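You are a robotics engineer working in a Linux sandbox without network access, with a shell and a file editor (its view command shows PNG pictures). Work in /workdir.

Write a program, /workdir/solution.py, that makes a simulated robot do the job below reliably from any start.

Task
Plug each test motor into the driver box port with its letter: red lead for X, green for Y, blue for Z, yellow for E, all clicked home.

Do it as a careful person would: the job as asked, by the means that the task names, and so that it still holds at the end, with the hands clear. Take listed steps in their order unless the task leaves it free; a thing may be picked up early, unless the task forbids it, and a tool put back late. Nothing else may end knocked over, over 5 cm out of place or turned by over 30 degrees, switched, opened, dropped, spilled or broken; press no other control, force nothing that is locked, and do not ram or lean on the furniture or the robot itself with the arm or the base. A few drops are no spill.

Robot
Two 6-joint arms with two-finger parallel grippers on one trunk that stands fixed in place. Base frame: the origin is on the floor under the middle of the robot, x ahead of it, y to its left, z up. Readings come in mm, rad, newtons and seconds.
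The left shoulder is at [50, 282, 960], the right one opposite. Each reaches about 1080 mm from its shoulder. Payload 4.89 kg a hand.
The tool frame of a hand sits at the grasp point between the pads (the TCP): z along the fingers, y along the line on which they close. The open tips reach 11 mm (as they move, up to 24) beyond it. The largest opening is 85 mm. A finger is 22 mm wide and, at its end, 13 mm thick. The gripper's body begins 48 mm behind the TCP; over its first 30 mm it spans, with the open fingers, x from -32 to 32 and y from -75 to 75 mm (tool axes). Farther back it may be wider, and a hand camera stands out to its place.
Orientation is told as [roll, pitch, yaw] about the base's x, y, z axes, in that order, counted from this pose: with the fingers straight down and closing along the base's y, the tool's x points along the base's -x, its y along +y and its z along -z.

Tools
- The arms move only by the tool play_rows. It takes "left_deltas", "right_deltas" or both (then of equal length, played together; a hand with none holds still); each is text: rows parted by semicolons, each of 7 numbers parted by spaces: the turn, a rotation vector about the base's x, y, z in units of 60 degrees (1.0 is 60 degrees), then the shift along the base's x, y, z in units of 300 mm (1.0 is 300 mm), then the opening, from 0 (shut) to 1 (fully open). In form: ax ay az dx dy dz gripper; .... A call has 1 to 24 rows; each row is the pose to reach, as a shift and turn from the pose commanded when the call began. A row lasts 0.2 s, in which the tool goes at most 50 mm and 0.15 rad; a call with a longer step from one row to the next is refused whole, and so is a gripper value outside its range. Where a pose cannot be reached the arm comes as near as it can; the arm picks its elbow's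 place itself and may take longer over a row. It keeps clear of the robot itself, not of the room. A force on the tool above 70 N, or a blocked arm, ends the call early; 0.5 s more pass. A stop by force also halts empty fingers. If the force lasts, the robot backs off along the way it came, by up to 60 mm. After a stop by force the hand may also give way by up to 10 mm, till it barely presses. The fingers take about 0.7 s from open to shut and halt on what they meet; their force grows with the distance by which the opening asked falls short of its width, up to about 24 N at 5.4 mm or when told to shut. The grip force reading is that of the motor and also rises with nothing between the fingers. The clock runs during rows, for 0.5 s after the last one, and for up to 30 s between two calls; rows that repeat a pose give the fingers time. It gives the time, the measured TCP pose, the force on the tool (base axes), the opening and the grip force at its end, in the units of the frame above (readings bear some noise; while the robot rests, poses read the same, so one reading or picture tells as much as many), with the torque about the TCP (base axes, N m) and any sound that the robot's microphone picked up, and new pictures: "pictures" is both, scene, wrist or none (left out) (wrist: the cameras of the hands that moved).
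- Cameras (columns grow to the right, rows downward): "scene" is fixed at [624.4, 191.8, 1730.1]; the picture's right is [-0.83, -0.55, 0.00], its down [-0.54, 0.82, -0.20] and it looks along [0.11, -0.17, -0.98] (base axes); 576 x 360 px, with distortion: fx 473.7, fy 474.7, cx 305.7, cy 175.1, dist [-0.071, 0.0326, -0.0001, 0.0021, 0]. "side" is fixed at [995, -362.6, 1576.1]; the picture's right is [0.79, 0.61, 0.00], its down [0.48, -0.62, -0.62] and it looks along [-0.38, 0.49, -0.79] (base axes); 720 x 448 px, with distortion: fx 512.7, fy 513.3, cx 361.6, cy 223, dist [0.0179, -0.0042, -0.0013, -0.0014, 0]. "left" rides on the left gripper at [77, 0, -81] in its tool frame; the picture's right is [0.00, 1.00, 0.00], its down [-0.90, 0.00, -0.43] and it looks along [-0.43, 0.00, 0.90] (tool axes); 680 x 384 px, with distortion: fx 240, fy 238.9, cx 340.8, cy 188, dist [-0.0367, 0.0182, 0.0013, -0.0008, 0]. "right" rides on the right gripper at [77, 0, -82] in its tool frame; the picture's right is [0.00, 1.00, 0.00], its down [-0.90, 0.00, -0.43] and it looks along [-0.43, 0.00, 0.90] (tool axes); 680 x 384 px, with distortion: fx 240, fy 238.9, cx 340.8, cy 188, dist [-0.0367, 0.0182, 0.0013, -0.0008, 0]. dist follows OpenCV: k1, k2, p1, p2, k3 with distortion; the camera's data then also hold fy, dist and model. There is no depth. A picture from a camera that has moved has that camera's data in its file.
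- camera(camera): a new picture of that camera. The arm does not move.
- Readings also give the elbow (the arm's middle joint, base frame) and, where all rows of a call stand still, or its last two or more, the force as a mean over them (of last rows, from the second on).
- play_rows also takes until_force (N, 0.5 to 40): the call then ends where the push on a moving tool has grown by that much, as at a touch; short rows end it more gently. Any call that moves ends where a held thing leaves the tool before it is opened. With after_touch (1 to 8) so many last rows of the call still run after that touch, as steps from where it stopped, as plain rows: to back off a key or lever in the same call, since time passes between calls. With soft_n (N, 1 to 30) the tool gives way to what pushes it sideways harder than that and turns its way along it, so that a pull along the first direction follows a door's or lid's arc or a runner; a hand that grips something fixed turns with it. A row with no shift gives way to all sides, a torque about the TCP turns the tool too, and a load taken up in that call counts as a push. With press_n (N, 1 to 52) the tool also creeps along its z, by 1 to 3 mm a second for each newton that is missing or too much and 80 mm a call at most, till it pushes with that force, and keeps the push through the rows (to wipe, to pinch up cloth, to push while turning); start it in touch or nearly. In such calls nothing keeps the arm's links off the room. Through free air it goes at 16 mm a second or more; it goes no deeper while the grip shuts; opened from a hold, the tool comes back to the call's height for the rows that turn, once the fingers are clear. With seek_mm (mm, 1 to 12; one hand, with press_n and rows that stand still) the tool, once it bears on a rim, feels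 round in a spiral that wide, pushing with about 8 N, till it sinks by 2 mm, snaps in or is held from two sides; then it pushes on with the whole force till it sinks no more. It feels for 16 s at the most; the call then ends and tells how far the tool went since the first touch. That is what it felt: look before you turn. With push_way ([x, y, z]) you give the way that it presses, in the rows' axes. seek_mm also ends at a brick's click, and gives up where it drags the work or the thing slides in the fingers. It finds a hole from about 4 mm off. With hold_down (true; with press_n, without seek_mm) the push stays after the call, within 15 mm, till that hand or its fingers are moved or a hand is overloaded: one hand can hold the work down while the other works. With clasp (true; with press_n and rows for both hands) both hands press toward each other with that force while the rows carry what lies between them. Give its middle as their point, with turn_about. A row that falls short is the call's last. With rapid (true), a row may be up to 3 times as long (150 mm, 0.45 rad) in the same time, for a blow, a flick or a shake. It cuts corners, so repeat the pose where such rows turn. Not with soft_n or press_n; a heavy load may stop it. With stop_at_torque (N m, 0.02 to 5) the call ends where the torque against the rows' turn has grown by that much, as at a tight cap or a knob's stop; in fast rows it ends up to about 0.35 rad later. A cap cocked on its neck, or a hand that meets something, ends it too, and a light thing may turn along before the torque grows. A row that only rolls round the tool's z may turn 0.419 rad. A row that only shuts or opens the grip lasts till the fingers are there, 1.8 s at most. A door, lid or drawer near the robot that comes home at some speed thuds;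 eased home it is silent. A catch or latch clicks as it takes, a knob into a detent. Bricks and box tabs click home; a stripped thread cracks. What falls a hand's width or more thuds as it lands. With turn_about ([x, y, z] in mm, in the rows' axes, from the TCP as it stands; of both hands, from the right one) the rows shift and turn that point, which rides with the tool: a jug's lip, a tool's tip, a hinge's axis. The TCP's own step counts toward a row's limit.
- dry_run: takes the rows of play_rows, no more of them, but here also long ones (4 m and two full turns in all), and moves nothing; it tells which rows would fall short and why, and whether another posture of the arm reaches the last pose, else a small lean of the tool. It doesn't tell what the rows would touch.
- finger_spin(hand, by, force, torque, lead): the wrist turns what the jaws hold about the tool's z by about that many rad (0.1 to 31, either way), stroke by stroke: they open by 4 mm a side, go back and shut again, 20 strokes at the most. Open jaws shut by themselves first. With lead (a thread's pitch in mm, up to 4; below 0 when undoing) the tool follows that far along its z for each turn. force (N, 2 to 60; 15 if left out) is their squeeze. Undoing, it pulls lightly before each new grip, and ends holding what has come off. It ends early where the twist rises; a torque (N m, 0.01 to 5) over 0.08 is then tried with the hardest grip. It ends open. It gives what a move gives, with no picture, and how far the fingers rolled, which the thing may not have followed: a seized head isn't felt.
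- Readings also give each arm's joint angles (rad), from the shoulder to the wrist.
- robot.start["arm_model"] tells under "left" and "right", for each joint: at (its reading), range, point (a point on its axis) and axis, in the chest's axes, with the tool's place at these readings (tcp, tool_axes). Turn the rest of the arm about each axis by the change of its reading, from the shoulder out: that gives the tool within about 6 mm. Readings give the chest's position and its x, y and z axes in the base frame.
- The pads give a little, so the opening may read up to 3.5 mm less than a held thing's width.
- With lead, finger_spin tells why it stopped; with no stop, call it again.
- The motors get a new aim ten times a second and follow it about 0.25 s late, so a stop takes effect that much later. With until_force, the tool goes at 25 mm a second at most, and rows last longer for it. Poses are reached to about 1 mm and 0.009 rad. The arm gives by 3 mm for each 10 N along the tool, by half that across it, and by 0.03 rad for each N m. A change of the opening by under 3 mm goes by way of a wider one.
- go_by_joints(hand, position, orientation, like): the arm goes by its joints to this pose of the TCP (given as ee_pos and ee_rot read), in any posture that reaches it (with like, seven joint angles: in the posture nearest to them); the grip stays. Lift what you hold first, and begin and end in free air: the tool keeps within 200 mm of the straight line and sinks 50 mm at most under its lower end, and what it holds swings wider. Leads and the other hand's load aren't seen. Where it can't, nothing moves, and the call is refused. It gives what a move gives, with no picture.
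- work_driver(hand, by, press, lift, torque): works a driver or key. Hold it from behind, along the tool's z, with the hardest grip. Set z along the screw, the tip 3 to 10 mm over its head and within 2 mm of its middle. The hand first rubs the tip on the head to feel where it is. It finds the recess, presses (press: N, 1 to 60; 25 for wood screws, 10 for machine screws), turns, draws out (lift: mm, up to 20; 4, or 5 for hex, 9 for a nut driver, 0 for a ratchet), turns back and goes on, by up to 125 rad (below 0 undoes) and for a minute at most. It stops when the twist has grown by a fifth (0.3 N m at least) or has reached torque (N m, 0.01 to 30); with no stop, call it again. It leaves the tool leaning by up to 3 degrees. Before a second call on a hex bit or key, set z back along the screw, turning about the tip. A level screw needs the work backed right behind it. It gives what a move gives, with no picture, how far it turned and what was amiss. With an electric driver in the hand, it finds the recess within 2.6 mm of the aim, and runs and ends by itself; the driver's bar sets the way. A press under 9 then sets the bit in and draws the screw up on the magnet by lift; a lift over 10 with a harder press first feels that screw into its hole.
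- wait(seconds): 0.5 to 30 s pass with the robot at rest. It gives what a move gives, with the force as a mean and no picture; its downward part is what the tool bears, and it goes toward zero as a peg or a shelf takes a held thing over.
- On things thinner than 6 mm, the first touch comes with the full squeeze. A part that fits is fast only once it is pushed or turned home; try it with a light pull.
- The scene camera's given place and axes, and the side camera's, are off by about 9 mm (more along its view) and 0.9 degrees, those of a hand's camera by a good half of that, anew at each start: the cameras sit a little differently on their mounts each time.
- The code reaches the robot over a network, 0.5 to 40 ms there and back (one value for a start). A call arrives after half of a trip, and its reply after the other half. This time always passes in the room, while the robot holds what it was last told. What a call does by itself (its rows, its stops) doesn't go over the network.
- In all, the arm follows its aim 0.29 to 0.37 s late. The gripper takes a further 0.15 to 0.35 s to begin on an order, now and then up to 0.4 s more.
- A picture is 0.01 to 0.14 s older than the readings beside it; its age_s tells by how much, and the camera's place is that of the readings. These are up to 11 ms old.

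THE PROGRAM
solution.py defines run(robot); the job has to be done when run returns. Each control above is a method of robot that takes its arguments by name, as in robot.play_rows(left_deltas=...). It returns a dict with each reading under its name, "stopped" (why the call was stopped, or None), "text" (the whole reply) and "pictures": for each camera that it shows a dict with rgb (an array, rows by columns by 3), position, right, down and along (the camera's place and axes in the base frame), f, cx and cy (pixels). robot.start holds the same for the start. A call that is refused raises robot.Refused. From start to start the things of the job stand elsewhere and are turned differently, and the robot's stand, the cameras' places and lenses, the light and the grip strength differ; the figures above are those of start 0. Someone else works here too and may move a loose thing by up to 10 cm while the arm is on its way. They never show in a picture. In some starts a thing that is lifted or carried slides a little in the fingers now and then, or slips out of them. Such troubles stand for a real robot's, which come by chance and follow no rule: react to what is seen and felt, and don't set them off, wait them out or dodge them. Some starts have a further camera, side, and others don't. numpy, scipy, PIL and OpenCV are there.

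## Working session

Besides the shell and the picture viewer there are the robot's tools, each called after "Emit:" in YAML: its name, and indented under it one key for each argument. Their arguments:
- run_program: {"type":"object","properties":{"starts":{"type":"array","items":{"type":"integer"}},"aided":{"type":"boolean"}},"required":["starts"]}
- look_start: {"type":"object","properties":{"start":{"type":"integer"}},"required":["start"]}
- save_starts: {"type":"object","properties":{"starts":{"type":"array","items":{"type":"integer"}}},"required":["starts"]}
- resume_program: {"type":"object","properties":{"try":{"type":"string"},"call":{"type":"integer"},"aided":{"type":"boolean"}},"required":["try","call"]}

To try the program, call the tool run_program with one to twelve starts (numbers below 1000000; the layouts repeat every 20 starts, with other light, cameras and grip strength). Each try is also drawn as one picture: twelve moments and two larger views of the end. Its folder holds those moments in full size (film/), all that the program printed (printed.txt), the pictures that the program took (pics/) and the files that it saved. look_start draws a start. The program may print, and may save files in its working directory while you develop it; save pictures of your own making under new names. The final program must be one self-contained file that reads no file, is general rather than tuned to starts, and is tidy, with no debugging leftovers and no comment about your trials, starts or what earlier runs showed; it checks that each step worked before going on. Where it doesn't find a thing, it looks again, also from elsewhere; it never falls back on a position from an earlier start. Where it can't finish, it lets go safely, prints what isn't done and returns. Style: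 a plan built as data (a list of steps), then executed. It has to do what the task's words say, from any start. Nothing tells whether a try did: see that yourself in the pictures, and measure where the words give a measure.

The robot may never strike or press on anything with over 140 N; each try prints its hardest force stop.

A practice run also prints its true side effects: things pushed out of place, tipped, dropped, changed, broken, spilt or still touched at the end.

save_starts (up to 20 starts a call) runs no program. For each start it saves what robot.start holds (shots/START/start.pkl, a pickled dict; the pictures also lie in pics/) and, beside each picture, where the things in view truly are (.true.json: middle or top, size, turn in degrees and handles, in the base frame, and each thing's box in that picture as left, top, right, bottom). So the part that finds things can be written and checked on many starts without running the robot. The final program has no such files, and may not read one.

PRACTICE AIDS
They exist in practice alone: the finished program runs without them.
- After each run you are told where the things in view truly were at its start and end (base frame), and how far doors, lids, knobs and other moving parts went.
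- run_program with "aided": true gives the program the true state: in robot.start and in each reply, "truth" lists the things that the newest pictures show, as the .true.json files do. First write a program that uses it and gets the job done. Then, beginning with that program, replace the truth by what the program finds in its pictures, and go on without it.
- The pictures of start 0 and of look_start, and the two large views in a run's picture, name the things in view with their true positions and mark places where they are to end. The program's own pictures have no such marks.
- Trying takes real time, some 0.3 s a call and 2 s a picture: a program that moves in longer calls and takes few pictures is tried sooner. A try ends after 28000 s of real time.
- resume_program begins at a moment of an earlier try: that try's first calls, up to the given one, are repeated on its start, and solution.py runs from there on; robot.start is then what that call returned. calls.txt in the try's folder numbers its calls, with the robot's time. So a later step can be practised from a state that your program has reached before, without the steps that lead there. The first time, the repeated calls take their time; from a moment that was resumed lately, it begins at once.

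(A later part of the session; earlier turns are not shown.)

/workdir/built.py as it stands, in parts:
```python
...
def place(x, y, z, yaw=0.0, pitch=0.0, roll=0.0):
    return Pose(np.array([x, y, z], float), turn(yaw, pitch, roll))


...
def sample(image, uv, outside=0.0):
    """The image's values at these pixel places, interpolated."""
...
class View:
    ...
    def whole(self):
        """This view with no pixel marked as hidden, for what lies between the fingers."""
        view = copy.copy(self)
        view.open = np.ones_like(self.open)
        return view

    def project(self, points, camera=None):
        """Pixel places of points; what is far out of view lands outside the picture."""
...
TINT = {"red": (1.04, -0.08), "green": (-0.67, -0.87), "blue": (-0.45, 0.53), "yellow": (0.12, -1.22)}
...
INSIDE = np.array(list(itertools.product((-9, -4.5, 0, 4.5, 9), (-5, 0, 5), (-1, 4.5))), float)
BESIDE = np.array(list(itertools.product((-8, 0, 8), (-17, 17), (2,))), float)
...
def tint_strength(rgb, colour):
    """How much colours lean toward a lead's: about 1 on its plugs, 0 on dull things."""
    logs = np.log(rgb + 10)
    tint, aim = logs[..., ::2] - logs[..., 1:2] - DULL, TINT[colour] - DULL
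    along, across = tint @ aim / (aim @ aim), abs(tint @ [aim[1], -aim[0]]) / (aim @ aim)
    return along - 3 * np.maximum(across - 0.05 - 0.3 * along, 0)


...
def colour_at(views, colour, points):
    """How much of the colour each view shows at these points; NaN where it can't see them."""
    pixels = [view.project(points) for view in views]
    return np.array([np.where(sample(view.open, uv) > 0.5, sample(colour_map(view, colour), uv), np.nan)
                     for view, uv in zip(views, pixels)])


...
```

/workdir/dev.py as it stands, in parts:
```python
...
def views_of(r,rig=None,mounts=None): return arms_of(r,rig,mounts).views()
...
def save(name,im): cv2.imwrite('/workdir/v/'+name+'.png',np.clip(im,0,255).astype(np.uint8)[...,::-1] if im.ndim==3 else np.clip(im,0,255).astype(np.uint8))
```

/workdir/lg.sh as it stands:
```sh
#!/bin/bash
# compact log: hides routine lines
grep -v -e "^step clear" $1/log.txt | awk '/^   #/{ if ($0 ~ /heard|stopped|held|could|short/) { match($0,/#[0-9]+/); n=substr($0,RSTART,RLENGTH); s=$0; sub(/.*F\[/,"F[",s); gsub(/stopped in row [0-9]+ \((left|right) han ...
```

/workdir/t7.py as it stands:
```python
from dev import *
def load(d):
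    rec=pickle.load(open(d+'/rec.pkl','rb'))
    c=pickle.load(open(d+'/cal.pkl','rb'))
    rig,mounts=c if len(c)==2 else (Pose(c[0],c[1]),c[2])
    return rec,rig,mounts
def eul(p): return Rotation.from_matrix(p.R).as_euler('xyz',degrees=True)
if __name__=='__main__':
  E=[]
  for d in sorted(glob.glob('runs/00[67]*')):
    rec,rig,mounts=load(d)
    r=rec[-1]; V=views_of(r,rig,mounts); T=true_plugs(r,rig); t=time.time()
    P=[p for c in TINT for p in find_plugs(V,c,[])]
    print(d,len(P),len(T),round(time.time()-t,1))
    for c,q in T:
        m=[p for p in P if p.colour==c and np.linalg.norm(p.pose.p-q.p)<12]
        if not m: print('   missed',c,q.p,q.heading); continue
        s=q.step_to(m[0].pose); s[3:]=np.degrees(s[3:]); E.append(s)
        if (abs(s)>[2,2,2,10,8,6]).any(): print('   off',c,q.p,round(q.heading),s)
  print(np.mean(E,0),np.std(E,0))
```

```bash
cd /workdir && ./lg.sh runs/015_start110 | grep -v -e "in hand" -e "^ aim" -e "^ pushed" -e "^ closer" -e touched -e seek_mm | cut -c1-200 | head -150; python top.py runs/015_start110 0 12
```

```text
survey  r(-8 -247 7|-90) r(-91 104 7|94) g(-152 -272 7|-86) g(-194 97 7|98) b(-97 273 7|88) b(-126 -98 7|-94) y(-34 93 6|90) y(-46 -276 7|-92) ['r<y']
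step park blue None
 sides ('right', '(-125.5 -96.5 5.3|-94 -20 0)', 27.0, 0.06, None)
to [-195. -200.    6.]
survey  r(-8 -247 7|-89) r(-91 104 7|93) g(-152 -272 7|-82) g(-194 98 7|98) b(-115 163 6|81) b(-193 -201 7|-103) y(-34 94 7|90) y(-46 -276 6|-91) ['g<b', 'r<y']
 sides ('left', '(-115.0 160.8 5.3|79 -20 0)', 27.0, 0.24, None)
to [-167.   175.7    6. ]
   #23 F[-0.6 -1.   0.5] o15.8 {'until_force': 2} TOUCH 
survey  r(-8 -248 5|-90) r(-91 104 6|94) g(-152 -272 6|-87) g(-194 98 6|100) b(-167 176 6|84) b(-193 -196 6|-95) y(-33 94 5|91) y(-46 -277 6|-91) ['g<b', 'r<y']
step park yellow None
 ends ('left', '(-34.0 93.9 9.3|2 0 0)', 32.0, 0.18, None)
to [-133.5   74.     6. ]
   #33 F[0.5 0.3 0.8] o23.7 {'until_force': 2} TOUCH 
survey  r(-7 -249 5|-89) r(-91 105 6|94) g(-152 -273 6|-87) g(-194 98 6|99) b(-167 176 6|84) b(-193 -196 6|-95) y(-134 76 6|86) y(-46 -284 6|-77) ['g<b']
 sides ('left', '(-133.5 73.4 5.3|86 -20 0)', 27.0, 0.39, None)
to [-167.    89.9    6. ]
   #43 F[ 0.1 -0.1 -0.3] o16.0 {'until_force': 2} TOUCH 
survey  r(-7 -248 6|-89) r(-91 104 6|94) g(-151 -272 6|-87) g(-195 98 7|99) b(-167 176 6|84) b(-193 -196 6|-96) y(-165 92 9|108) y(-53 -262 7|-74) ['b<y', 'g<b']
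 sides ('right', '(-53.4 -260.6 5.3|-73 -20 0)', 27.0, 0.35, None)
to [-195.  -285.2    6. ]
   #53 F[0.3 1.1 0.7] o16.3 {'until_force': 2} TOUCH 
survey  r(-8 -248 7|-89) r(-91 104 6|94) g(-151 -272 7|-87) g(-195 98 7|98) b(-167 176 6|86) y(-168 83 7|87) y(-193 -288 6|-91) ['g<y']
  MISMATCH blue (-192.9 -194.9 5.7|-93 0 0)
step park red None
 sides ('left', '(-90.5 102.9 5.3|94 -20 0)', 27.0, 0.12, None)
to [-167.   255.5    6. ]
   #65 F[-0.4  0.   0.2] o15.9 {'until_force': 2} TOUCH 
survey  r(-59 -101 6|-72) r(-169 256 6|108) g(-152 -272 6|-83) g(-195 97 7|99) b(-167 176 7|86) y(-168 83 7|87) y(-193 -288 6|-90) ['g<y']
  MISMATCH blue (-192.9 -194.9 5.7|-93 0 0)
 sides ('right', '(-59.6 -99.0 5.3|-71 -20 0)', 27.0, 0.21, None)
to [-205.  -120.6    6. ]
   #77 F[ 0.2  0.1 -0.7] o16.1 {'until_force': 2} TOUCH 
survey  r(-162 248 6|100) r(-204 -120 7|-95) g(-152 -272 6|-82) g(-195 98 7|99) b(-167 176 6|87) y(-193 -288 6|-98) y(-168 84 7|90) ['g<r', 'g<y', 'r<y', 'y<r']
  MISMATCH blue (-191.6 -194.0 5.7|-96 0 0)
step free blue port Z
step free blue motor Z
step plug blue port Z
 sides ('left', '(-166.2 173.4 7.3|86 -12 -0)', 27.0, 1.03, None)
   #92 F[-0.8  0.4  0.5] o16.0 {'until_force': 6} TOUCH 
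   #94 F[-0.9  0.2 -0.2] o16.0 {'until_force': np.float64(8.291207478157277)} TOUCH 
survey pZ r(-103 189 5|33) r(-211 -137 6|-88) g(-152 -273 6|-87) g(-196 97 7|98) y(-167 84 6|88) y(-193 -289 5|-100) ['g<y']
  MISMATCH blue (-192.7 -197.0 5.7|-81 0 0)
step plug blue motor Z
 cable None
step free red port X
step free red motor X
step plug red port X
 sides ('left', '(-104.4 187.2 5.3|33 -20 0)', 27.0, 0.05, None)
   #109 F[-0.2 -0.6  0.2] o16.0 {'until_force': 6} TOUCH 
   #111 F[-1.1  1.4 -0.5] o16.0 {'until_force': np.float64(8.109553915112446)} TOUCH 
survey pXpZ r(-212 -138 6|-91) g(-152 -273 5|-87) g(-196 98 6|98) b(-198 -199 6|-87) y(-168 84 6|87) y(-193 -289 5|-101) ['b<r', 'g<b', 'g<r', 'g<y', 'r<b']
  MISMATCH blue (-192.8 -197.0 5.7|-80 0 0)
  MISMATCH yellow (-193.8 -286.0 7.3|-96 8 0)
step plug red motor X
 sides ('right', '(-212.4 -136.2 7.3|-93 -12 0)', 27.0, 1.13, None)
   #129 F[-0.4 -0.6  2.4] o16.0 {'until_force': 6} TOUCH 
   #131 F[-1.8 -0.6 -0.4] o16.0 {'until_force': np.float64(8.089796693393856)} TOUCH 
survey pXpZmX g(-152 -272 6|-87) g(-196 97 7|99) b(-197 -199 7|-65) y(-167 83 7|88) y(-193 -288 6|-91) ['g<b', 'g<y', 'y<b']
step free blue motor Z
step plug blue motor Z
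 cable ('left', '(-215.4 -143.0 0.5|-82 0 0)', 18.0, 2.82, '(-197.9 -85.6 14.5|-107 0 0)')
   #138 F[0.2 0.6 0.4] o18.3 {'until_force': 2.0} TOUCH 
survey pXpZmX g(-152 -272 6|-87) g(-196 97 7|98) b(-215 -148 7|-73) y(-167 83 7|88) y(-193 -289 5|-102) ['g<b', 'g<y', 'y<b']
 sides ('right', '(-216.1 -146.0 5.3|-72 -20 0)', 27.0, 0.03, None)
   #155 F[-0.5 -0.3  2.7] o16.0 {'until_force': 6} TOUCH 
   #157 F[-0.  -0.2 -0.9] o16.0 {'until_force': np.float64(7.799584616323823)} TOUCH 
survey pXpZmXmZ g(-152 -272 6|-87) g(-196 97 7|98) y(-167 83 7|88) y(-193 -289 5|-102) ['g<y']
step free yellow port E
step free yellow motor E
step plug yellow port E
 sides ('right', '(-193.1 -285.4 5.3|-98 -20 0)', 27.0, 0.7, None)
survey pXpZmXmZ g(-152 -272 7|-87) g(-196 97 7|99) y(-167 83 7|88) y(-193 -288 6|-101) ['g<y']
   #170 F[-0.2 -4.2 -2.2] o22.4   ['left hand out of reach, approached as far as the arm can: row 7 (row 7: the arm would meet the other arm; short by 24.0 mm and 0.017 rad)']
   #171 F[ 1.1 10.5  5.9] o32.1   ['left hand out of reach, approached as far as the arm can: row 1 (row 1: the arm would meet the other arm; short by 32.0 mm and 0.017 rad)']
   #172 F[ 0.6 10.5  4.5] o32.1   ['left hand out of reach, approached as far as the arm can: row 1 (row 1: the arm would meet the other arm; short by 38.0 mm and 0.035 rad)']
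   #173 F[ 0.5 10.4  5.2] o32.1   ['left hand out of reach, approached as far as the arm can: row 1 (row 1: the arm would meet the other arm; short by 39.0 mm and 0.035 rad)']
   #174 F[ 1.2 11.   5.7] o32.1   ['left hand out of reach, approached as far as the arm can: row 1 (row 1: the arm would meet the other arm; short by 39.0 mm and 0.035 rad)']
 ends ('left', '(-193.5 -287.4 9.3|-7 0 0)', 32.0, 0.46, None)
   #176 F[1.1 9.9 4.7] o32.1   ['left hand out of reach, approached as far as the arm can: row 1 (row 1: the arm would meet the other arm; short by 40.0 mm and 0.017 rad)']
   #177 F[1.  9.7 4.6] o32.1   ['left hand out of reach, approached as far as the arm can: row 1 (row 1: the arm would meet the other arm; short by 42.0 mm and 0.017 rad)']
   #178 F[ 3.  10.   5.3] o32.1   ['left hand out of reach, approached as far as the arm can: row 1 (row 1: the arm would meet the other arm; short by 41.0 mm and 0.017 rad)']
   #179 F[ 0.7 10.7  4.5] o32.1   ['left hand out of reach, approached as far as the arm can: row 1 (row 1: the arm would meet the other arm; short by 42.0 mm and 0.017 rad)']
   #180 F[ 1.9 10.7  4.1] o32.1   ['left hand out of reach, approached as far as the arm can: row 1 (row 1: the arm would meet the other arm; short by 42.0 mm and 0.017 rad)']
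   #182 F[ 1.9 10.8  3.6] o32.1   ['left hand out of reach, approached as far as the arm can: row 1 (row 1: the arm would meet the other arm; short by 17.0 mm and 0.0 rad)']
survey pXpZmXmZ g(-151 -272 7|-86) g(-196 97 8|98) y(-167 83 8|87) y(-192 -287 7|-99) ['g<y']
 cable ('right', '(-186.2 -227.0 0.5|90 0 0)', 18.0, 6.25, '(-186.2 -167.0 14.5|90 0 0)')
   #187 F[0.1 0.2 0.4] o18.3 {'until_force': 2.0} TOUCH 
   #191 F[0.5 0.2 0.5] o2.1 {'until_force': 2} TOUCH 
survey pXpZmXmZ g(-151 -273 6|-90) g(-196 97 6|99) y(-167 137 6|104) y(-190 -228 6|-99) ['g<y']
 sides ('right', '(-190.5 -225.6 5.3|-97 -20 0)', 27.0, 0.22, None)
survey pXpZmXmZ g(-151 -273 6|-90) g(-196 97 6|98) y(-167 137 6|104) y(-191 -228 6|-99) ['g<y']
   #204 F[-1.  -6.6 -2.6] o21.6   ['left hand out of reach, approached as far as the arm can: row 8 (row 8: the arm would meet the other arm; short by 10.0 mm and 0.0 rad)']
   #205 F[2.2 7.3 2.2] o32.1   ['left hand out of reach, approached as far as the arm can: row 1 (row 1: the arm would meet the other arm; short by 35.0 mm and 0.035 rad)']
   #206 F[1.5 7.1 2.3] o32.1   ['left hand out of reach, approached as far as the arm can: row 1 (row 1: the arm would meet the other arm; short by 36.0 mm and 0.035 rad)']
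   #207 F[1.1 6.6 2.5] o32.1   ['left hand out of reach, approached as far as the arm can: row 1 (row 1: the arm would meet the other arm; short by 36.0 mm and 0.035 rad)']
   #208 F[0.6 7.1 2.8] o32.1   ['left hand out of reach, approached as far as the arm can: row 1 (row 1: the arm would meet the other arm; short by 36.0 mm and 0.035 rad)']
 ends ('left', '(-190.9 -227.7 9.3|-7 0 0)', 32.0, 0.2, None)
   #210 F[1.  6.9 3. ] o32.1   ['left hand out of reach, approached as far as the arm can: row 1 (row 1: the arm would meet the other arm; short by 37.0 mm and 0.035 rad)']
   #211 F[2.  7.7 2.2] o32.1   ['left hand out of reach, approached as far as the arm can: row 1 (row 1: the arm would meet the other arm; short by 29.0 mm and 0.017 rad)']
   #212 F[1.5 7.9 3.4] o32.1   ['left hand out of reach, approached as far as the arm can: row 1 (row 1: the arm would meet the other arm; short by 30.0 mm and 0.017 rad)']
   #213 F[1.1 6.5 1.8] o32.1   ['left hand out of reach, approached as far as the arm can: row 1 (row 1: the arm would meet the other arm; short by 30.0 mm and 0.017 rad)']
   #214 F[1.3 6.5 2.9] o32.1   ['left hand out of reach, approached as far as the arm can: row 1 (row 1: the arm would meet the other arm; short by 30.0 mm and 0.017 rad)']
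   #216 F[ 1.5  8.1 -6.8] o32.1   ['left hand out of reach, approached as far as the arm can: row 1 (row 1: the arm would meet the other arm; short by 10.0 mm and 0.0 rad)']
survey pXpZmXmZ g(-151 -273 6|-90) g(-196 97 6|99) y(-167 137 6|104) y(-190 -229 5|-99) ['g<y']
 cable ('left', '(-186.2 -179.3 0.5|90 0 0)', 18.0, 6.12, '(-186.2 -129.3 14.5|90 0 0)')
   #222 F[-0.2  0.7  0.5] o18.0 {'until_force': 2.0} TOUCH 
survey pXpZmXmZ g(-151 -273 6|-90) g(-196 97 6|98) y(-167 139 6|103) y(-185 -228 6|-102) ['g<y']
step free yellow port E
step free yellow motor E
step plug yellow port E
 sides ('right', '(-185.0 -225.7 5.3|-100 -20 0)', 27.0, 0.26, None)
survey pXpZmXmZ g(-151 -274 6|-90) g(-196 97 7|99) y(-167 139 6|103) y(-185 -228 5|-102) ['g<y']
   #237 F[-1.2 -6.6 -2.5] o21.5   ['left hand out of reach, approached as far as the arm can: row 8 (row 8: the arm would meet the other arm; short by 9.0 mm and 0.0 rad)']
   #238 F[1.7 6.8 2. ] o32.0   ['left hand out of reach, approached as far as the arm can: row 1 (row 1: the arm would meet the other arm; short by 35.0 mm and 0.035 rad)']
   #239 F[1.8 5.9 2.7] o32.0   ['left hand out of reach, approached as far as the arm can: row 1 (row 1: the arm would meet the other arm; short by 35.0 mm and 0.035 rad)']
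   #240 F[2.5 5.5 2.6] o32.0   ['left hand out of reach, approached as far as the arm can: row 1 (row 1: the arm would meet the other arm; short by 34.0 mm and 0.035 rad)']
   #241 F[1.3 6.  3.3] o32.0   ['left hand out of reach, approached as far as the arm can: row 1 (row 1: the arm would meet the other arm; short by 34.0 mm and 0.035 rad)']
 ends ('left', '(-185.8 -227.6 9.3|-11 0 0)', 32.0, 0.27, None)
   #243 F[1.2 6.2 2.8] o32.0   ['left hand out of reach, approached as far as the arm can: row 1 (row 1: the arm would meet the other arm; short by 37.0 mm and 0.035 rad)']
   #244 F[2.  6.4 1.5] o32.0   ['left hand out of reach, approached as far as the arm can: row 1 (row 1: the arm would meet the other arm; short by 30.0 mm and 0.017 rad)']
   #245 F[0.9 6.5 2.2] o32.0   ['left hand out of reach, approached as far as the arm can: row 1 (row 1: the arm would meet the other arm; short by 30.0 mm and 0.017 rad)']
   #246 F[1.1 6.5 2.2] o32.0   ['left hand out of reach, approached as far as the arm can: row 1 (row 1: the arm would meet the other arm; short by 30.0 mm and 0.017 rad)']
   #247 F[0.3 6.3 2.5] o32.0   ['left hand out of reach, approached as far as the arm can: row 1 (row 1: the arm would meet the other arm; short by 30.0 mm and 0.017 rad)']
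   #249 F[ 3.  6. -3.] o32.0   ['left hand out of reach, approached as far as the arm can: row 2 (row 2: the arm would meet the other arm; short by 23.0 mm and 0.0 rad)']
survey pXpZmXmZ g(-151 -273 6|-90) g(-196 97 7|99) y(-167 139 6|103) y(-186 -228 5|-102) ['g<y']
 cable None
 sides ('right', '(-152.1 -271.0 5.3|-87 -20 0)', 27.0, 0.44, None)
to [-126.4 -273.1    6. ]
   #257 F[ 0.3 -0.4  0. ] o16.1 {'until_force': 2} TOUCH 
survey pXpZmXmZ g(-125 -273 6|-88) g(-196 93 7|99) y(-167 139 6|103) y(-185 -228 6|-104) ['g<y']
 cable ('left', '(-174.9 -179.6 0.5|82 0 0)', 18.0, 6.04, '(-168.0 -130.1 14.5|82 0 0)')
   #264 F[0.  0.7 0.9] o18.3 {'until_force': 2.0} TOUCH 
   #268 F[-0.1  0.7  0.4] o3.2 {'until_force': 2} TOUCH 
survey pXpZmXmZ g(-125 -275 6|-87) g(-196 91 7|100) y(-172 184 6|112) y(-176 -179 6|-104) ['g<y']
 sides ('right', '(-176.8 -176.9 5.3|-104 -20 0)', 27.0, 0.09, None)
survey pXpZmXmZ g(-124 -275 6|-87) g(-196 91 7|99) y(-172 183 6|112) y(-176 -179 5|-105) ['g<y']
 ends ('left', '(-177.3 -178.5 9.3|-14 0 0)', 32.0, 0.18, None)
to [-201.5 -179.2    6. ]
   #287 F[-0.1 -0.8  1.2] o23.8 {'until_force': 2} TOUCH 
survey pXpZmXmZ g(-124 -275 6|-88) g(-196 91 7|100) y(-172 187 5|104) y(-201 -180 5|-106) ['g<y']
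step park yellow None
 sides ('right', '(-200.9 -177.3 5.3|-105 -20 0)', 27.0, 0.14, None)
to [-176.  -191.4    6. ]
   #297 F[-0.  -0.1  0.2] o15.9 {'until_force': 2} TOUCH 
survey pXpZmXmZ g(-124 -275 6|-87) g(-196 91 6|99) y(-172 181 5|90) y(-175 -192 6|-88) ['g<y']
step free green port Y
step free green motor Y
step plug green port Y
 sides ('right', '(-125.6 -272.7 5.3|-85 -20 0)', 27.0, 0.1, None)
   #313 F[-1.2 -0.6  2.3] o16.1 {'until_force': np.float64(13.199092890510814)} TOUCH ['heard: snap']
```

View /workdir/v/a.png

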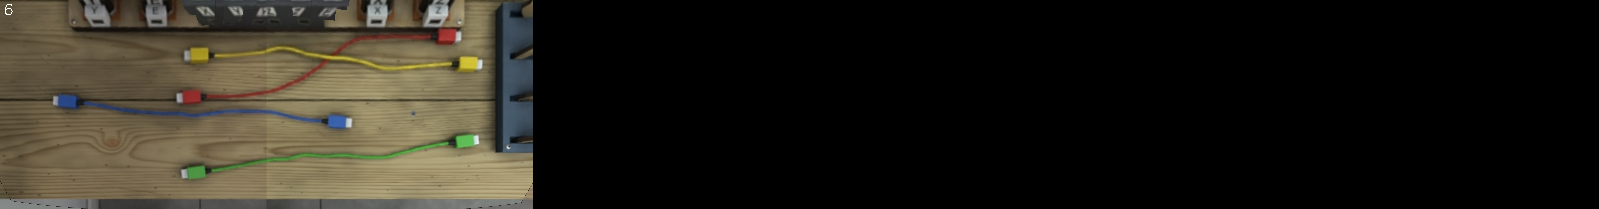

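```bash
cd /workdir && grep -n "" runs/015_start110/log.txt | awk -F: '$0 ~ /step plug yellow port E/ && !d {d=1; n=0} d && n<32 {print substr($0,1,260); n++}'; python top.py runs/015_start110 0 340
```

```text
246:step plug yellow port E
247:   #161 425.9 l(-190.2 295.5 230.3|0 0 -0) off [-0.2  0.5  0.3] F[-0.4  0.1 -0.6] o16.1 r(-192.8 -286.6 53.9|-102 -20 0) off [-0.4  0.4  0.6] F[-0.3  1.  -0.5] o26.8   
248:   #162 426.8 r(-192.8 -286.8 53.9|-102 -20 -0) off [ 0.1 -0.2  0. ] F[-0.   0.3  0.2] o26.8 {'pictures': 'wrist'}  
249: closer yellow (-192.7 -288.5 5.3|-102 -2 -3) -> (-193.3 -286.9 6.0|-98 -0 0) true (-192.6 -287.0 5.7|-98 0 0) 0.92 1.00
250: sides ('right', '(-193.1 -285.4 5.3|-98 -20 0)', 27.0, 0.7, None)
251:   #163 428.1 r(-193.0 -285.6 27.3|-98 -20 -0) off [ 0.1 -0.2  0. ] F[0.4 0.1 0. ] o26.8   
252:   #164 430.8 r(-192.7 -285.3 5.0|-97 -20 0) off [ 0.4  0.1 -0.2] F[ 0.   0.4 -0.1] o26.8 {'until_force': 4.0}  
253:   #165 432.0 r(-192.7 -285.3 4.9|-97 -20 0) off [ 0.   0.  -0.1] F[-0.  -0.1  0.1] o16.2   
254:   #166 432.8 r(-192.7 -285.3 5.0|-97 -20 0) off [0.  0.  0.1] F[-0.1  0.1 -0.1] o16.2 {'pictures': 'wrist'}  
255: in hand yellow (-193.0 -287.0 6.1|-97 -0 0) -> (-193.1 -287.2 6.1|-97 -2 0) true (-192.7 -287.0 5.7|-97 0 0) rel (2.2 -0.1 0.4|0 18 0)
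256:   #167 434.7 r(-192.7 -285.3 4.9|-97 -20 0) off [ 0.   0.  -0.1] F[ 0.  -0.  -0.1] o22.9   
257:   #168 436.0 r(-203.0 -286.0 69.2|-97 -20 0) off [-0.3 -0.7 -0.7] F[ 0.2 -0.4  0.6] o22.9   
258:   #169 439.8 l(-105.1 99.9 200.2|-0 0 -10) off [-0.1 -0.1  0.2] F[ 0.2  0.  -0.1] o16.1 r(-105.7 -99.8 200.2|-0 -0 10) off [-0.7  0.2  0.2] F[0.  0.2 0.2] o22.9 {'pictures': 'wrist'}  
259:survey pXpZmXmZ g(-152 -272 7|-87) g(-196 97 7|99) y(-167 83 7|88) y(-193 -288 6|-101) ['g<y']
260:   #170 444.3 l(-161.3 -151.1 132.9|-7 -0 -4) off [ 31.6 136.8  75.6] F[0.  4.2 2. ] o32.1 r(-163.7 -238.0 219.1|0 -0 3) off [ 26.3  57.  -10.9] F[-0.2 -4.2 -2.2] o22.4   ['left hand out of reach, approached as far as the arm can: row 7 (row 7: the arm wou
261:   #171 445.2 l(-162.2 -157.3 130.3|-7 -0 -6) off [ 30.6 130.7  73. ] F[ 1.1 10.5  5.9] o32.1   ['left hand out of reach, approached as far as the arm can: row 1 (row 1: the arm would meet the other arm; short by 32.0 mm and 0.017 rad)']
262:   #172 446.0 l(-162.2 -157.2 130.3|-7 -0 -6) off [ 30.6 130.8  73. ] F[ 0.6 10.5  4.5] o32.1   ['left hand out of reach, approached as far as the arm can: row 1 (row 1: the arm would meet the other arm; short by 38.0 mm and 0.035 rad)']
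263:   #173 446.8 l(-162.2 -157.2 130.3|-7 -0 -6) off [ 30.6 130.8  73. ] F[ 0.5 10.4  5.2] o32.1   ['left hand out of reach, approached as far as the arm can: row 1 (row 1: the arm would meet the other arm; short by 39.0 mm and 0.035 rad)']
264:   #174 447.7 l(-162.2 -157.2 130.3|-7 -0 -6) off [ 30.6 130.8  73. ] F[ 1.2 11.   5.7] o32.1   ['left hand out of reach, approached as far as the arm can: row 1 (row 1: the arm would meet the other arm; short by 39.0 mm and 0.035 rad)']
265:   #175 448.5 l(-162.2 -157.2 130.2|-7 -0 -6) off [ 0.   0.  -0.1] F[ 1.2 10.   5.1] o32.1 {'pictures': 'wrist'}  
266: closer yellow (-192.9 -288.0 5.9|-101 -1 -3) -> (-193.5 -287.4 6.0|-97 0 -0) true (-192.7 -287.0 5.7|-97 0 0) 1.00 1.00
267: ends ('left', '(-193.5 -287.4 9.3|-7 0 0)', 32.0, 0.46, None)
268:   #176 449.5 l(-162.2 -157.2 130.2|-7 -0 -6) off [ 31.2 130.2  98.9] F[1.1 9.9 4.7] o32.1   ['left hand out of reach, approached as far as the arm can: row 1 (row 1: the arm would meet the other arm; short by 40.0 mm and 0.017 rad)']
269:   #177 450.3 l(-162.2 -157.2 130.2|-7 -0 -6) off [ 31.2 130.2  98.9] F[1.  9.7 4.6] o32.1   ['left hand out of reach, approached as far as the arm can: row 1 (row 1: the arm would meet the other arm; short by 42.0 mm and 0.017 rad)']
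270:   #178 451.1 l(-162.2 -157.2 130.2|-7 -0 -6) off [ 31.2 130.2  98.9] F[ 3.  10.   5.3] o32.1   ['left hand out of reach, approached as far as the arm can: row 1 (row 1: the arm would meet the other arm; short by 41.0 mm and 0.017 rad)']
271:   #179 452.0 l(-162.3 -157.2 130.2|-7 -0 -6) off [ 31.2 130.2  98.9] F[ 0.7 10.7  4.5] o32.1   ['left hand out of reach, approached as far as the arm can: row 1 (row 1: the arm would meet the other arm; short by 42.0 mm and 0.017 rad)']
272:   #180 452.8 l(-162.3 -157.2 130.2|-7 -0 -6) off [ 31.2 130.2  98.9] F[ 1.9 10.7  4.1] o32.1   ['left hand out of reach, approached as far as the arm can: row 1 (row 1: the arm would meet the other arm; short by 42.0 mm and 0.017 rad)']
273:   #181 454.2 l(-162.3 -157.2 130.1|-7 -0 -6) off [ 0.   0.  -0.1] F[ 1.4 10.2  4.8] o32.1   
274:   #182 455.1 l(-163.0 -157.0 131.4|-7 -0 -6) off [  9.3   0.1 -63.7] F[ 1.9 10.8  3.6] o32.1   ['left hand out of reach, approached as far as the arm can: row 1 (row 1: the arm would meet the other arm; short by 17.0 mm and 0.0 rad)']
275:   #183 457.8 l(-105.8 98.5 198.9|-0 -0 -8) off [-0.8 -1.5 -1.1] F[0.1 0.4 0.2] o32.1 r(-104.7 -97.2 202.2|-0 0 10) off [0.3 2.8 2.2] F[0.2 0.3 0.3] o22.9 {'pictures': 'wrist'}  
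276:survey pXpZmXmZ g(-151 -272 7|-86) g(-196 97 8|98) y(-167 83 8|87) y(-192 -287 7|-99) ['g<y']
277: cable ('right', '(-186.2 -227.0 0.5|90 0 0)', 18.0, 6.25, '(-186.2 -167.0 14.5|90 0 0)')
```

View /workdir/v/a.png

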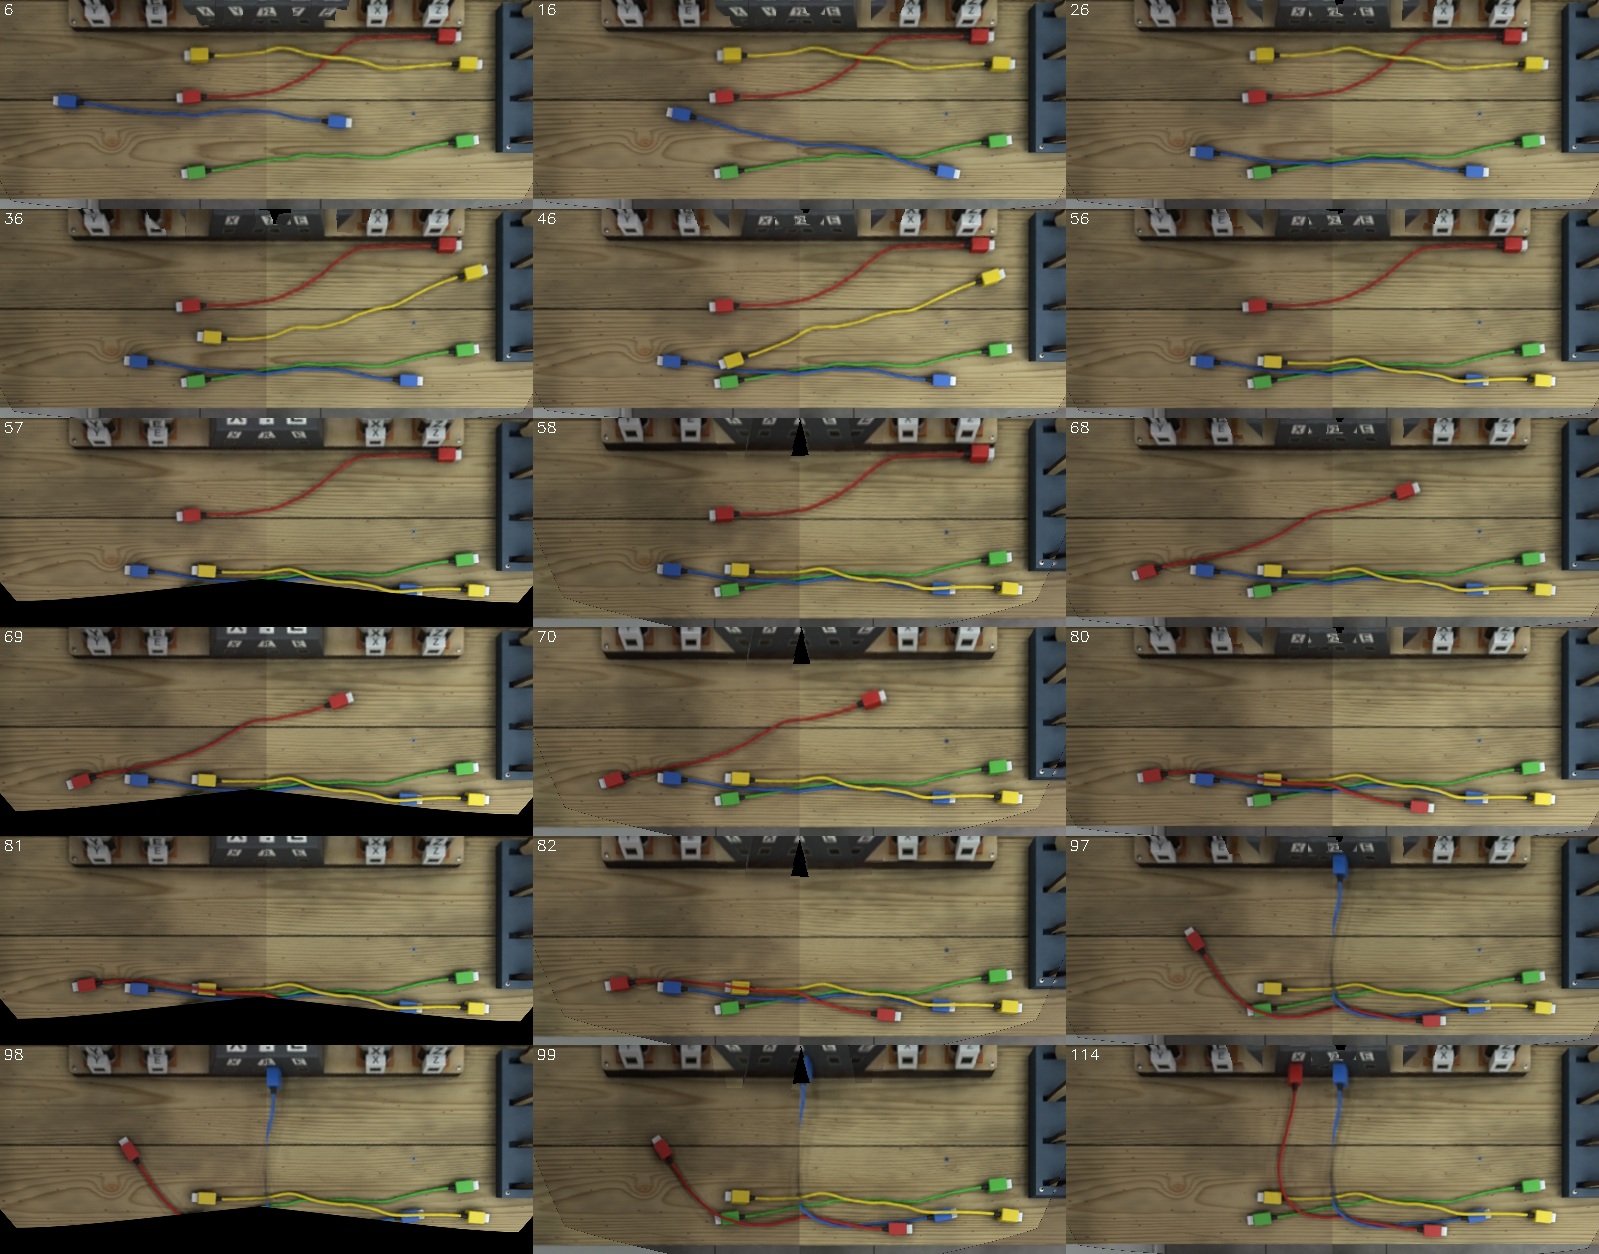

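```bash
cd /workdir && cat top.py dev.py | head -120; cat > t22.py <<'E'
import pickle,sys,numpy as np,cv2
from PIL import Image
d=sys.argv[1]; ns=list(map(int,sys.argv[2:]))
rec=pickle.load(open(d+'/rec.pkl','rb'))
ims=[p['rgb'] for q in rec if q['n'] in ns for k,p in q['pictures'].items() if k in('left','right')]
while len(ims)%2: ims.append(ims[0]*0)
Image.fromarray(np.vstack([np.hstack(ims[i:i+2]) for i in range(0,len(ims),2)]).astype('uint8')).save('v/a.png')
E
python t22.py runs/015_start110 162 166
```

```text
from t7 import *
def top(V,scale=0.9,z=3):
    g=plane_grid([-100,0,z],-EY,-EX,740,290,scale)
    ims=[sample(v.rgb,v.project(g)) for v in V]; ok=[sample(v.open,v.project(g)) for v in V]
    w=[o*(0.02+(g[...,1]*SIDE[v.hand]>0)) for o,v in zip(ok,V)]
    return sum(i*k[...,None] for i,k in zip(ims,w))/(sum(w)[...,None]+1e-6)
def surveys(d):
    rec,rig,m=load(d); eyes={}
    out=[]
    for r in rec:
        a=arms_of(r,rig,m); a.eyes=eyes; V=a.views()
        if len(V)==2 and min(v.pose.p[2] for v in V)>160 and abs(V[0].pose.R[2,1])>0.1: out.append((r['n'] if 'n' in r else 0,V,r))
    return out
def label(im,t):
    im=np.ascontiguousarray(np.clip(im,0,255).astype(np.uint8)); cv2.putText(im,t,(3,14),0,0.5,(255,255,255),1); return im
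def sheet2(name,ims,n):
    ims=ims+[np.zeros_like(ims[0])]*(-len(ims)%n)
    save(name,np.vstack([np.hstack(ims[i:i+n]) for i in range(0,len(ims),n)]))
if __name__=='__main__':
    if sys.argv[1]=='first':
        sheet2('a',[label(top(surveys(d)[0][1]),d[-8:]) for d in sys.argv[2:]],2)
    else:
        S=surveys(sys.argv[1]); 
        lo,hi=(int(sys.argv[2]),int(sys.argv[3])) if len(sys.argv)>2 else (0,9999)
        sheet2('a',[label(top(V,0.72),str(n)) for n,V,r in S[1:] if lo<=n<=hi][:18],3)
import glob,pickle,time,sys,json,os
src=''.join(open(f).read() for f in sorted(glob.glob('/workdir/src/[a-y]_*.py')))
open("/workdir/built.py","w").write(src+"\ndef note(*a): pass\ndef trace(*a): pass\n")
from built import *
np.set_printoptions(precision=2,suppress=True,linewidth=200)
class Fake:
    def __init__(s,r): s.start=r
def arms_of(r,rig=None,mounts=None):
    a=Arms(Fake(r))
    if rig is not None: a.frame=rig
    if mounts: a.mounts=mounts
    return a
def views_of(r,rig=None,mounts=None): return arms_of(r,rig,mounts).views()
def things(r):
    t=r['truth']; return t['things'] if isinstance(t,dict) else t
def true_plugs(r,rig):
    out=[]
    for q in things(r):
        if 'plug' in q['name']:
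            out.append((q['name'].split()[0],rig.inv()@place(*q['centre'],q['yaw']+90,90-q['tilt'])@place(-4,0,0)))
    return out
def save(name,im): cv2.imwrite('/workdir/v/'+name+'.png',np.clip(im,0,255).astype(np.uint8)[...,::-1] if im.ndim==3 else np.clip(im,0,255).astype(np.uint8))
```

View /workdir/v/a.png

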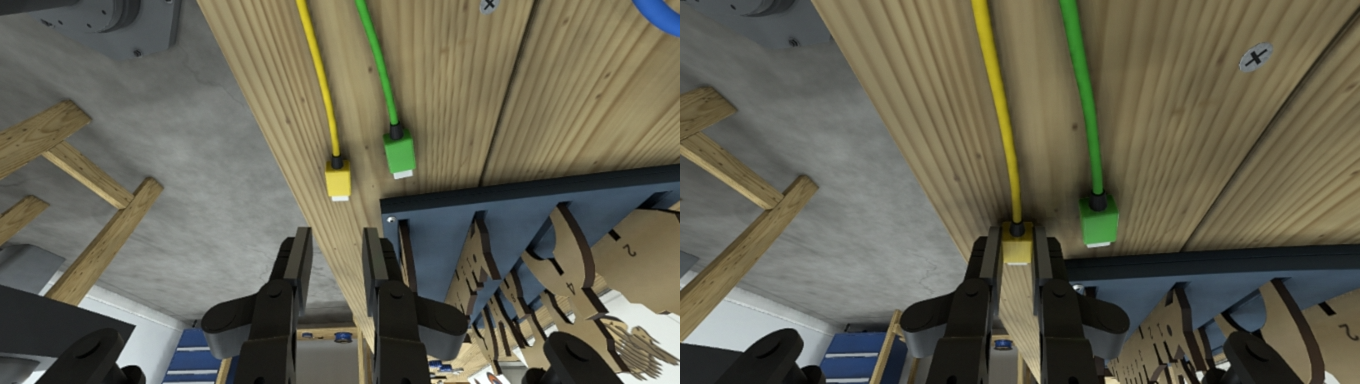

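```bash
cd /workdir && cat t7.py | head -20; cat > t23.py <<'E'
from t7 import *
import re
# statistics of the in-hand likeness over all logged in-hand looks
rows=[]
for d in sorted(glob.glob('runs/01[2-5]_*')):
    try: rec,rig,m=load(d)
    except Exception as e: continue
    R={r['n']:r for r in rec}; n=0
    for l in open(d+'/log.txt'):
        mm=re.match(r'\s+#(\d+)',l)
        if mm: n=int(mm.group(1))
        if l.startswith(' in hand') and n in R:
            c=l.split()[2]; v=[float(x) for x in re.search(r'-> \((.*?)\)',l).group(1).replace('|',' ').split()]
            pose=place(*v); V=views_of(R[n],rig,m)
            V=min(V,key=lambda w:np.linalg.norm(w.pose.p-pose.p)).whole()
            sh=colour_at([V],c,pose(np.vstack([INSIDE,BESIDE])))[0]
            ts=tint_strength(sample(V.rgb,V.project(pose(INSIDE))),c)
            rows.append((sh[:30].mean()-0.5*sh[30:].mean(),sh[:30].mean(),sh[30:].mean(),np.median(ts),c,d[5:],n))
rows.sort()
for r in rows[:25]: print('%.2f in %.2f beside %.2f tint %.2f'%r[:4],*r[4:])
print(len(rows))
for c in TINT: print(c,np.percentile([r[1] for r in rows if r[4]==c],[0,1,5,50]))
E
python t23.py
```

```text
from dev import *
def load(d):
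    rec=pickle.load(open(d+'/rec.pkl','rb'))
    c=pickle.load(open(d+'/cal.pkl','rb'))
    rig,mounts=c if len(c)==2 else (Pose(c[0],c[1]),c[2])
    return rec,rig,mounts
def eul(p): return Rotation.from_matrix(p.R).as_euler('xyz',degrees=True)
if __name__=='__main__':
  E=[]
  for d in sorted(glob.glob('runs/00[67]*')):
    rec,rig,mounts=load(d)
    r=rec[-1]; V=views_of(r,rig,mounts); T=true_plugs(r,rig); t=time.time()
    P=[p for c in TINT for p in find_plugs(V,c,[])]
    print(d,len(P),len(T),round(time.time()-t,1))
    for c,q in T:
        m=[p for p in P if p.colour==c and np.linalg.norm(p.pose.p-q.p)<12]
        if not m: print('   missed',c,q.p,q.heading); continue
        s=q.step_to(m[0].pose); s[3:]=np.degrees(s[3:]); E.append(s)
        if (abs(s)>[2,2,2,10,8,6]).any(): print('   off',c,q.p,round(q.heading),s)
  print(np.mean(E,0),np.std(E,0))
0.41 in 0.41 beside 0.00 tint 0.35 yellow 015_start110 357
0.42 in 0.42 beside 0.00 tint 0.37 yellow 015_start110 277
0.44 in 0.44 beside 0.00 tint 0.37 yellow 015_start110 338
0.45 in 0.45 beside 0.00 tint 0.38 yellow 015_start110 200
0.46 in 0.46 beside 0.00 tint 0.39 yellow 015_start110 377
0.49 in 0.49 beside 0.00 tint 0.39 yellow 015_start110 233
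0.54 in 0.54 beside 0.00 tint 0.43 yellow 015_start110 166
0.57 in 0.57 beside 0.00 tint 0.42 red 015_start101 111
0.61 in 0.61 beside 0.00 tint 0.44 yellow 015_start119 202
0.62 in 0.62 beside 0.00 tint 0.45 yellow 015_start101 77
0.63 in 0.63 beside 0.00 tint 0.46 red 015_start110 122
0.64 in 0.64 beside 0.00 tint 0.46 green 015_start101 215
0.72 in 0.72 beside 0.00 tint 0.47 red 015_start119 121
0.72 in 0.72 beside 0.00 tint 0.48 yellow 015_start116 505
0.76 in 0.76 beside 0.00 tint 0.54 yellow 015_start111 328
0.77 in 0.77 beside 0.00 tint 0.52 yellow 015_start111 298
0.79 in 0.79 beside 0.00 tint 0.56 red 015_start101 131
0.85 in 0.85 beside 0.00 tint 0.60 blue 015_start100 117
0.87 in 0.87 beside 0.00 tint 0.57 yellow 015_start105 34
0.87 in 0.87 beside 0.00 tint 0.67 yellow 015_start115 119
0.88 in 0.97 beside 0.18 tint 0.87 yellow 015_start113 64
0.89 in 0.89 beside 0.00 tint 0.58 green 015_start111 340
0.90 in 0.90 beside 0.00 tint 0.64 green 015_start116 129
0.90 in 0.90 beside 0.00 tint 0.56 green 015_start102 183
0.92 in 0.92 beside 0.00 tint 0.63 yellow 015_start108 146
197
red [0.57 0.6  0.76 0.97]
green [0.64 0.76 0.9  0.97]
blue [0.85 0.89 0.95 0.97]
yellow [0.41 0.42 0.44 0.96]
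```

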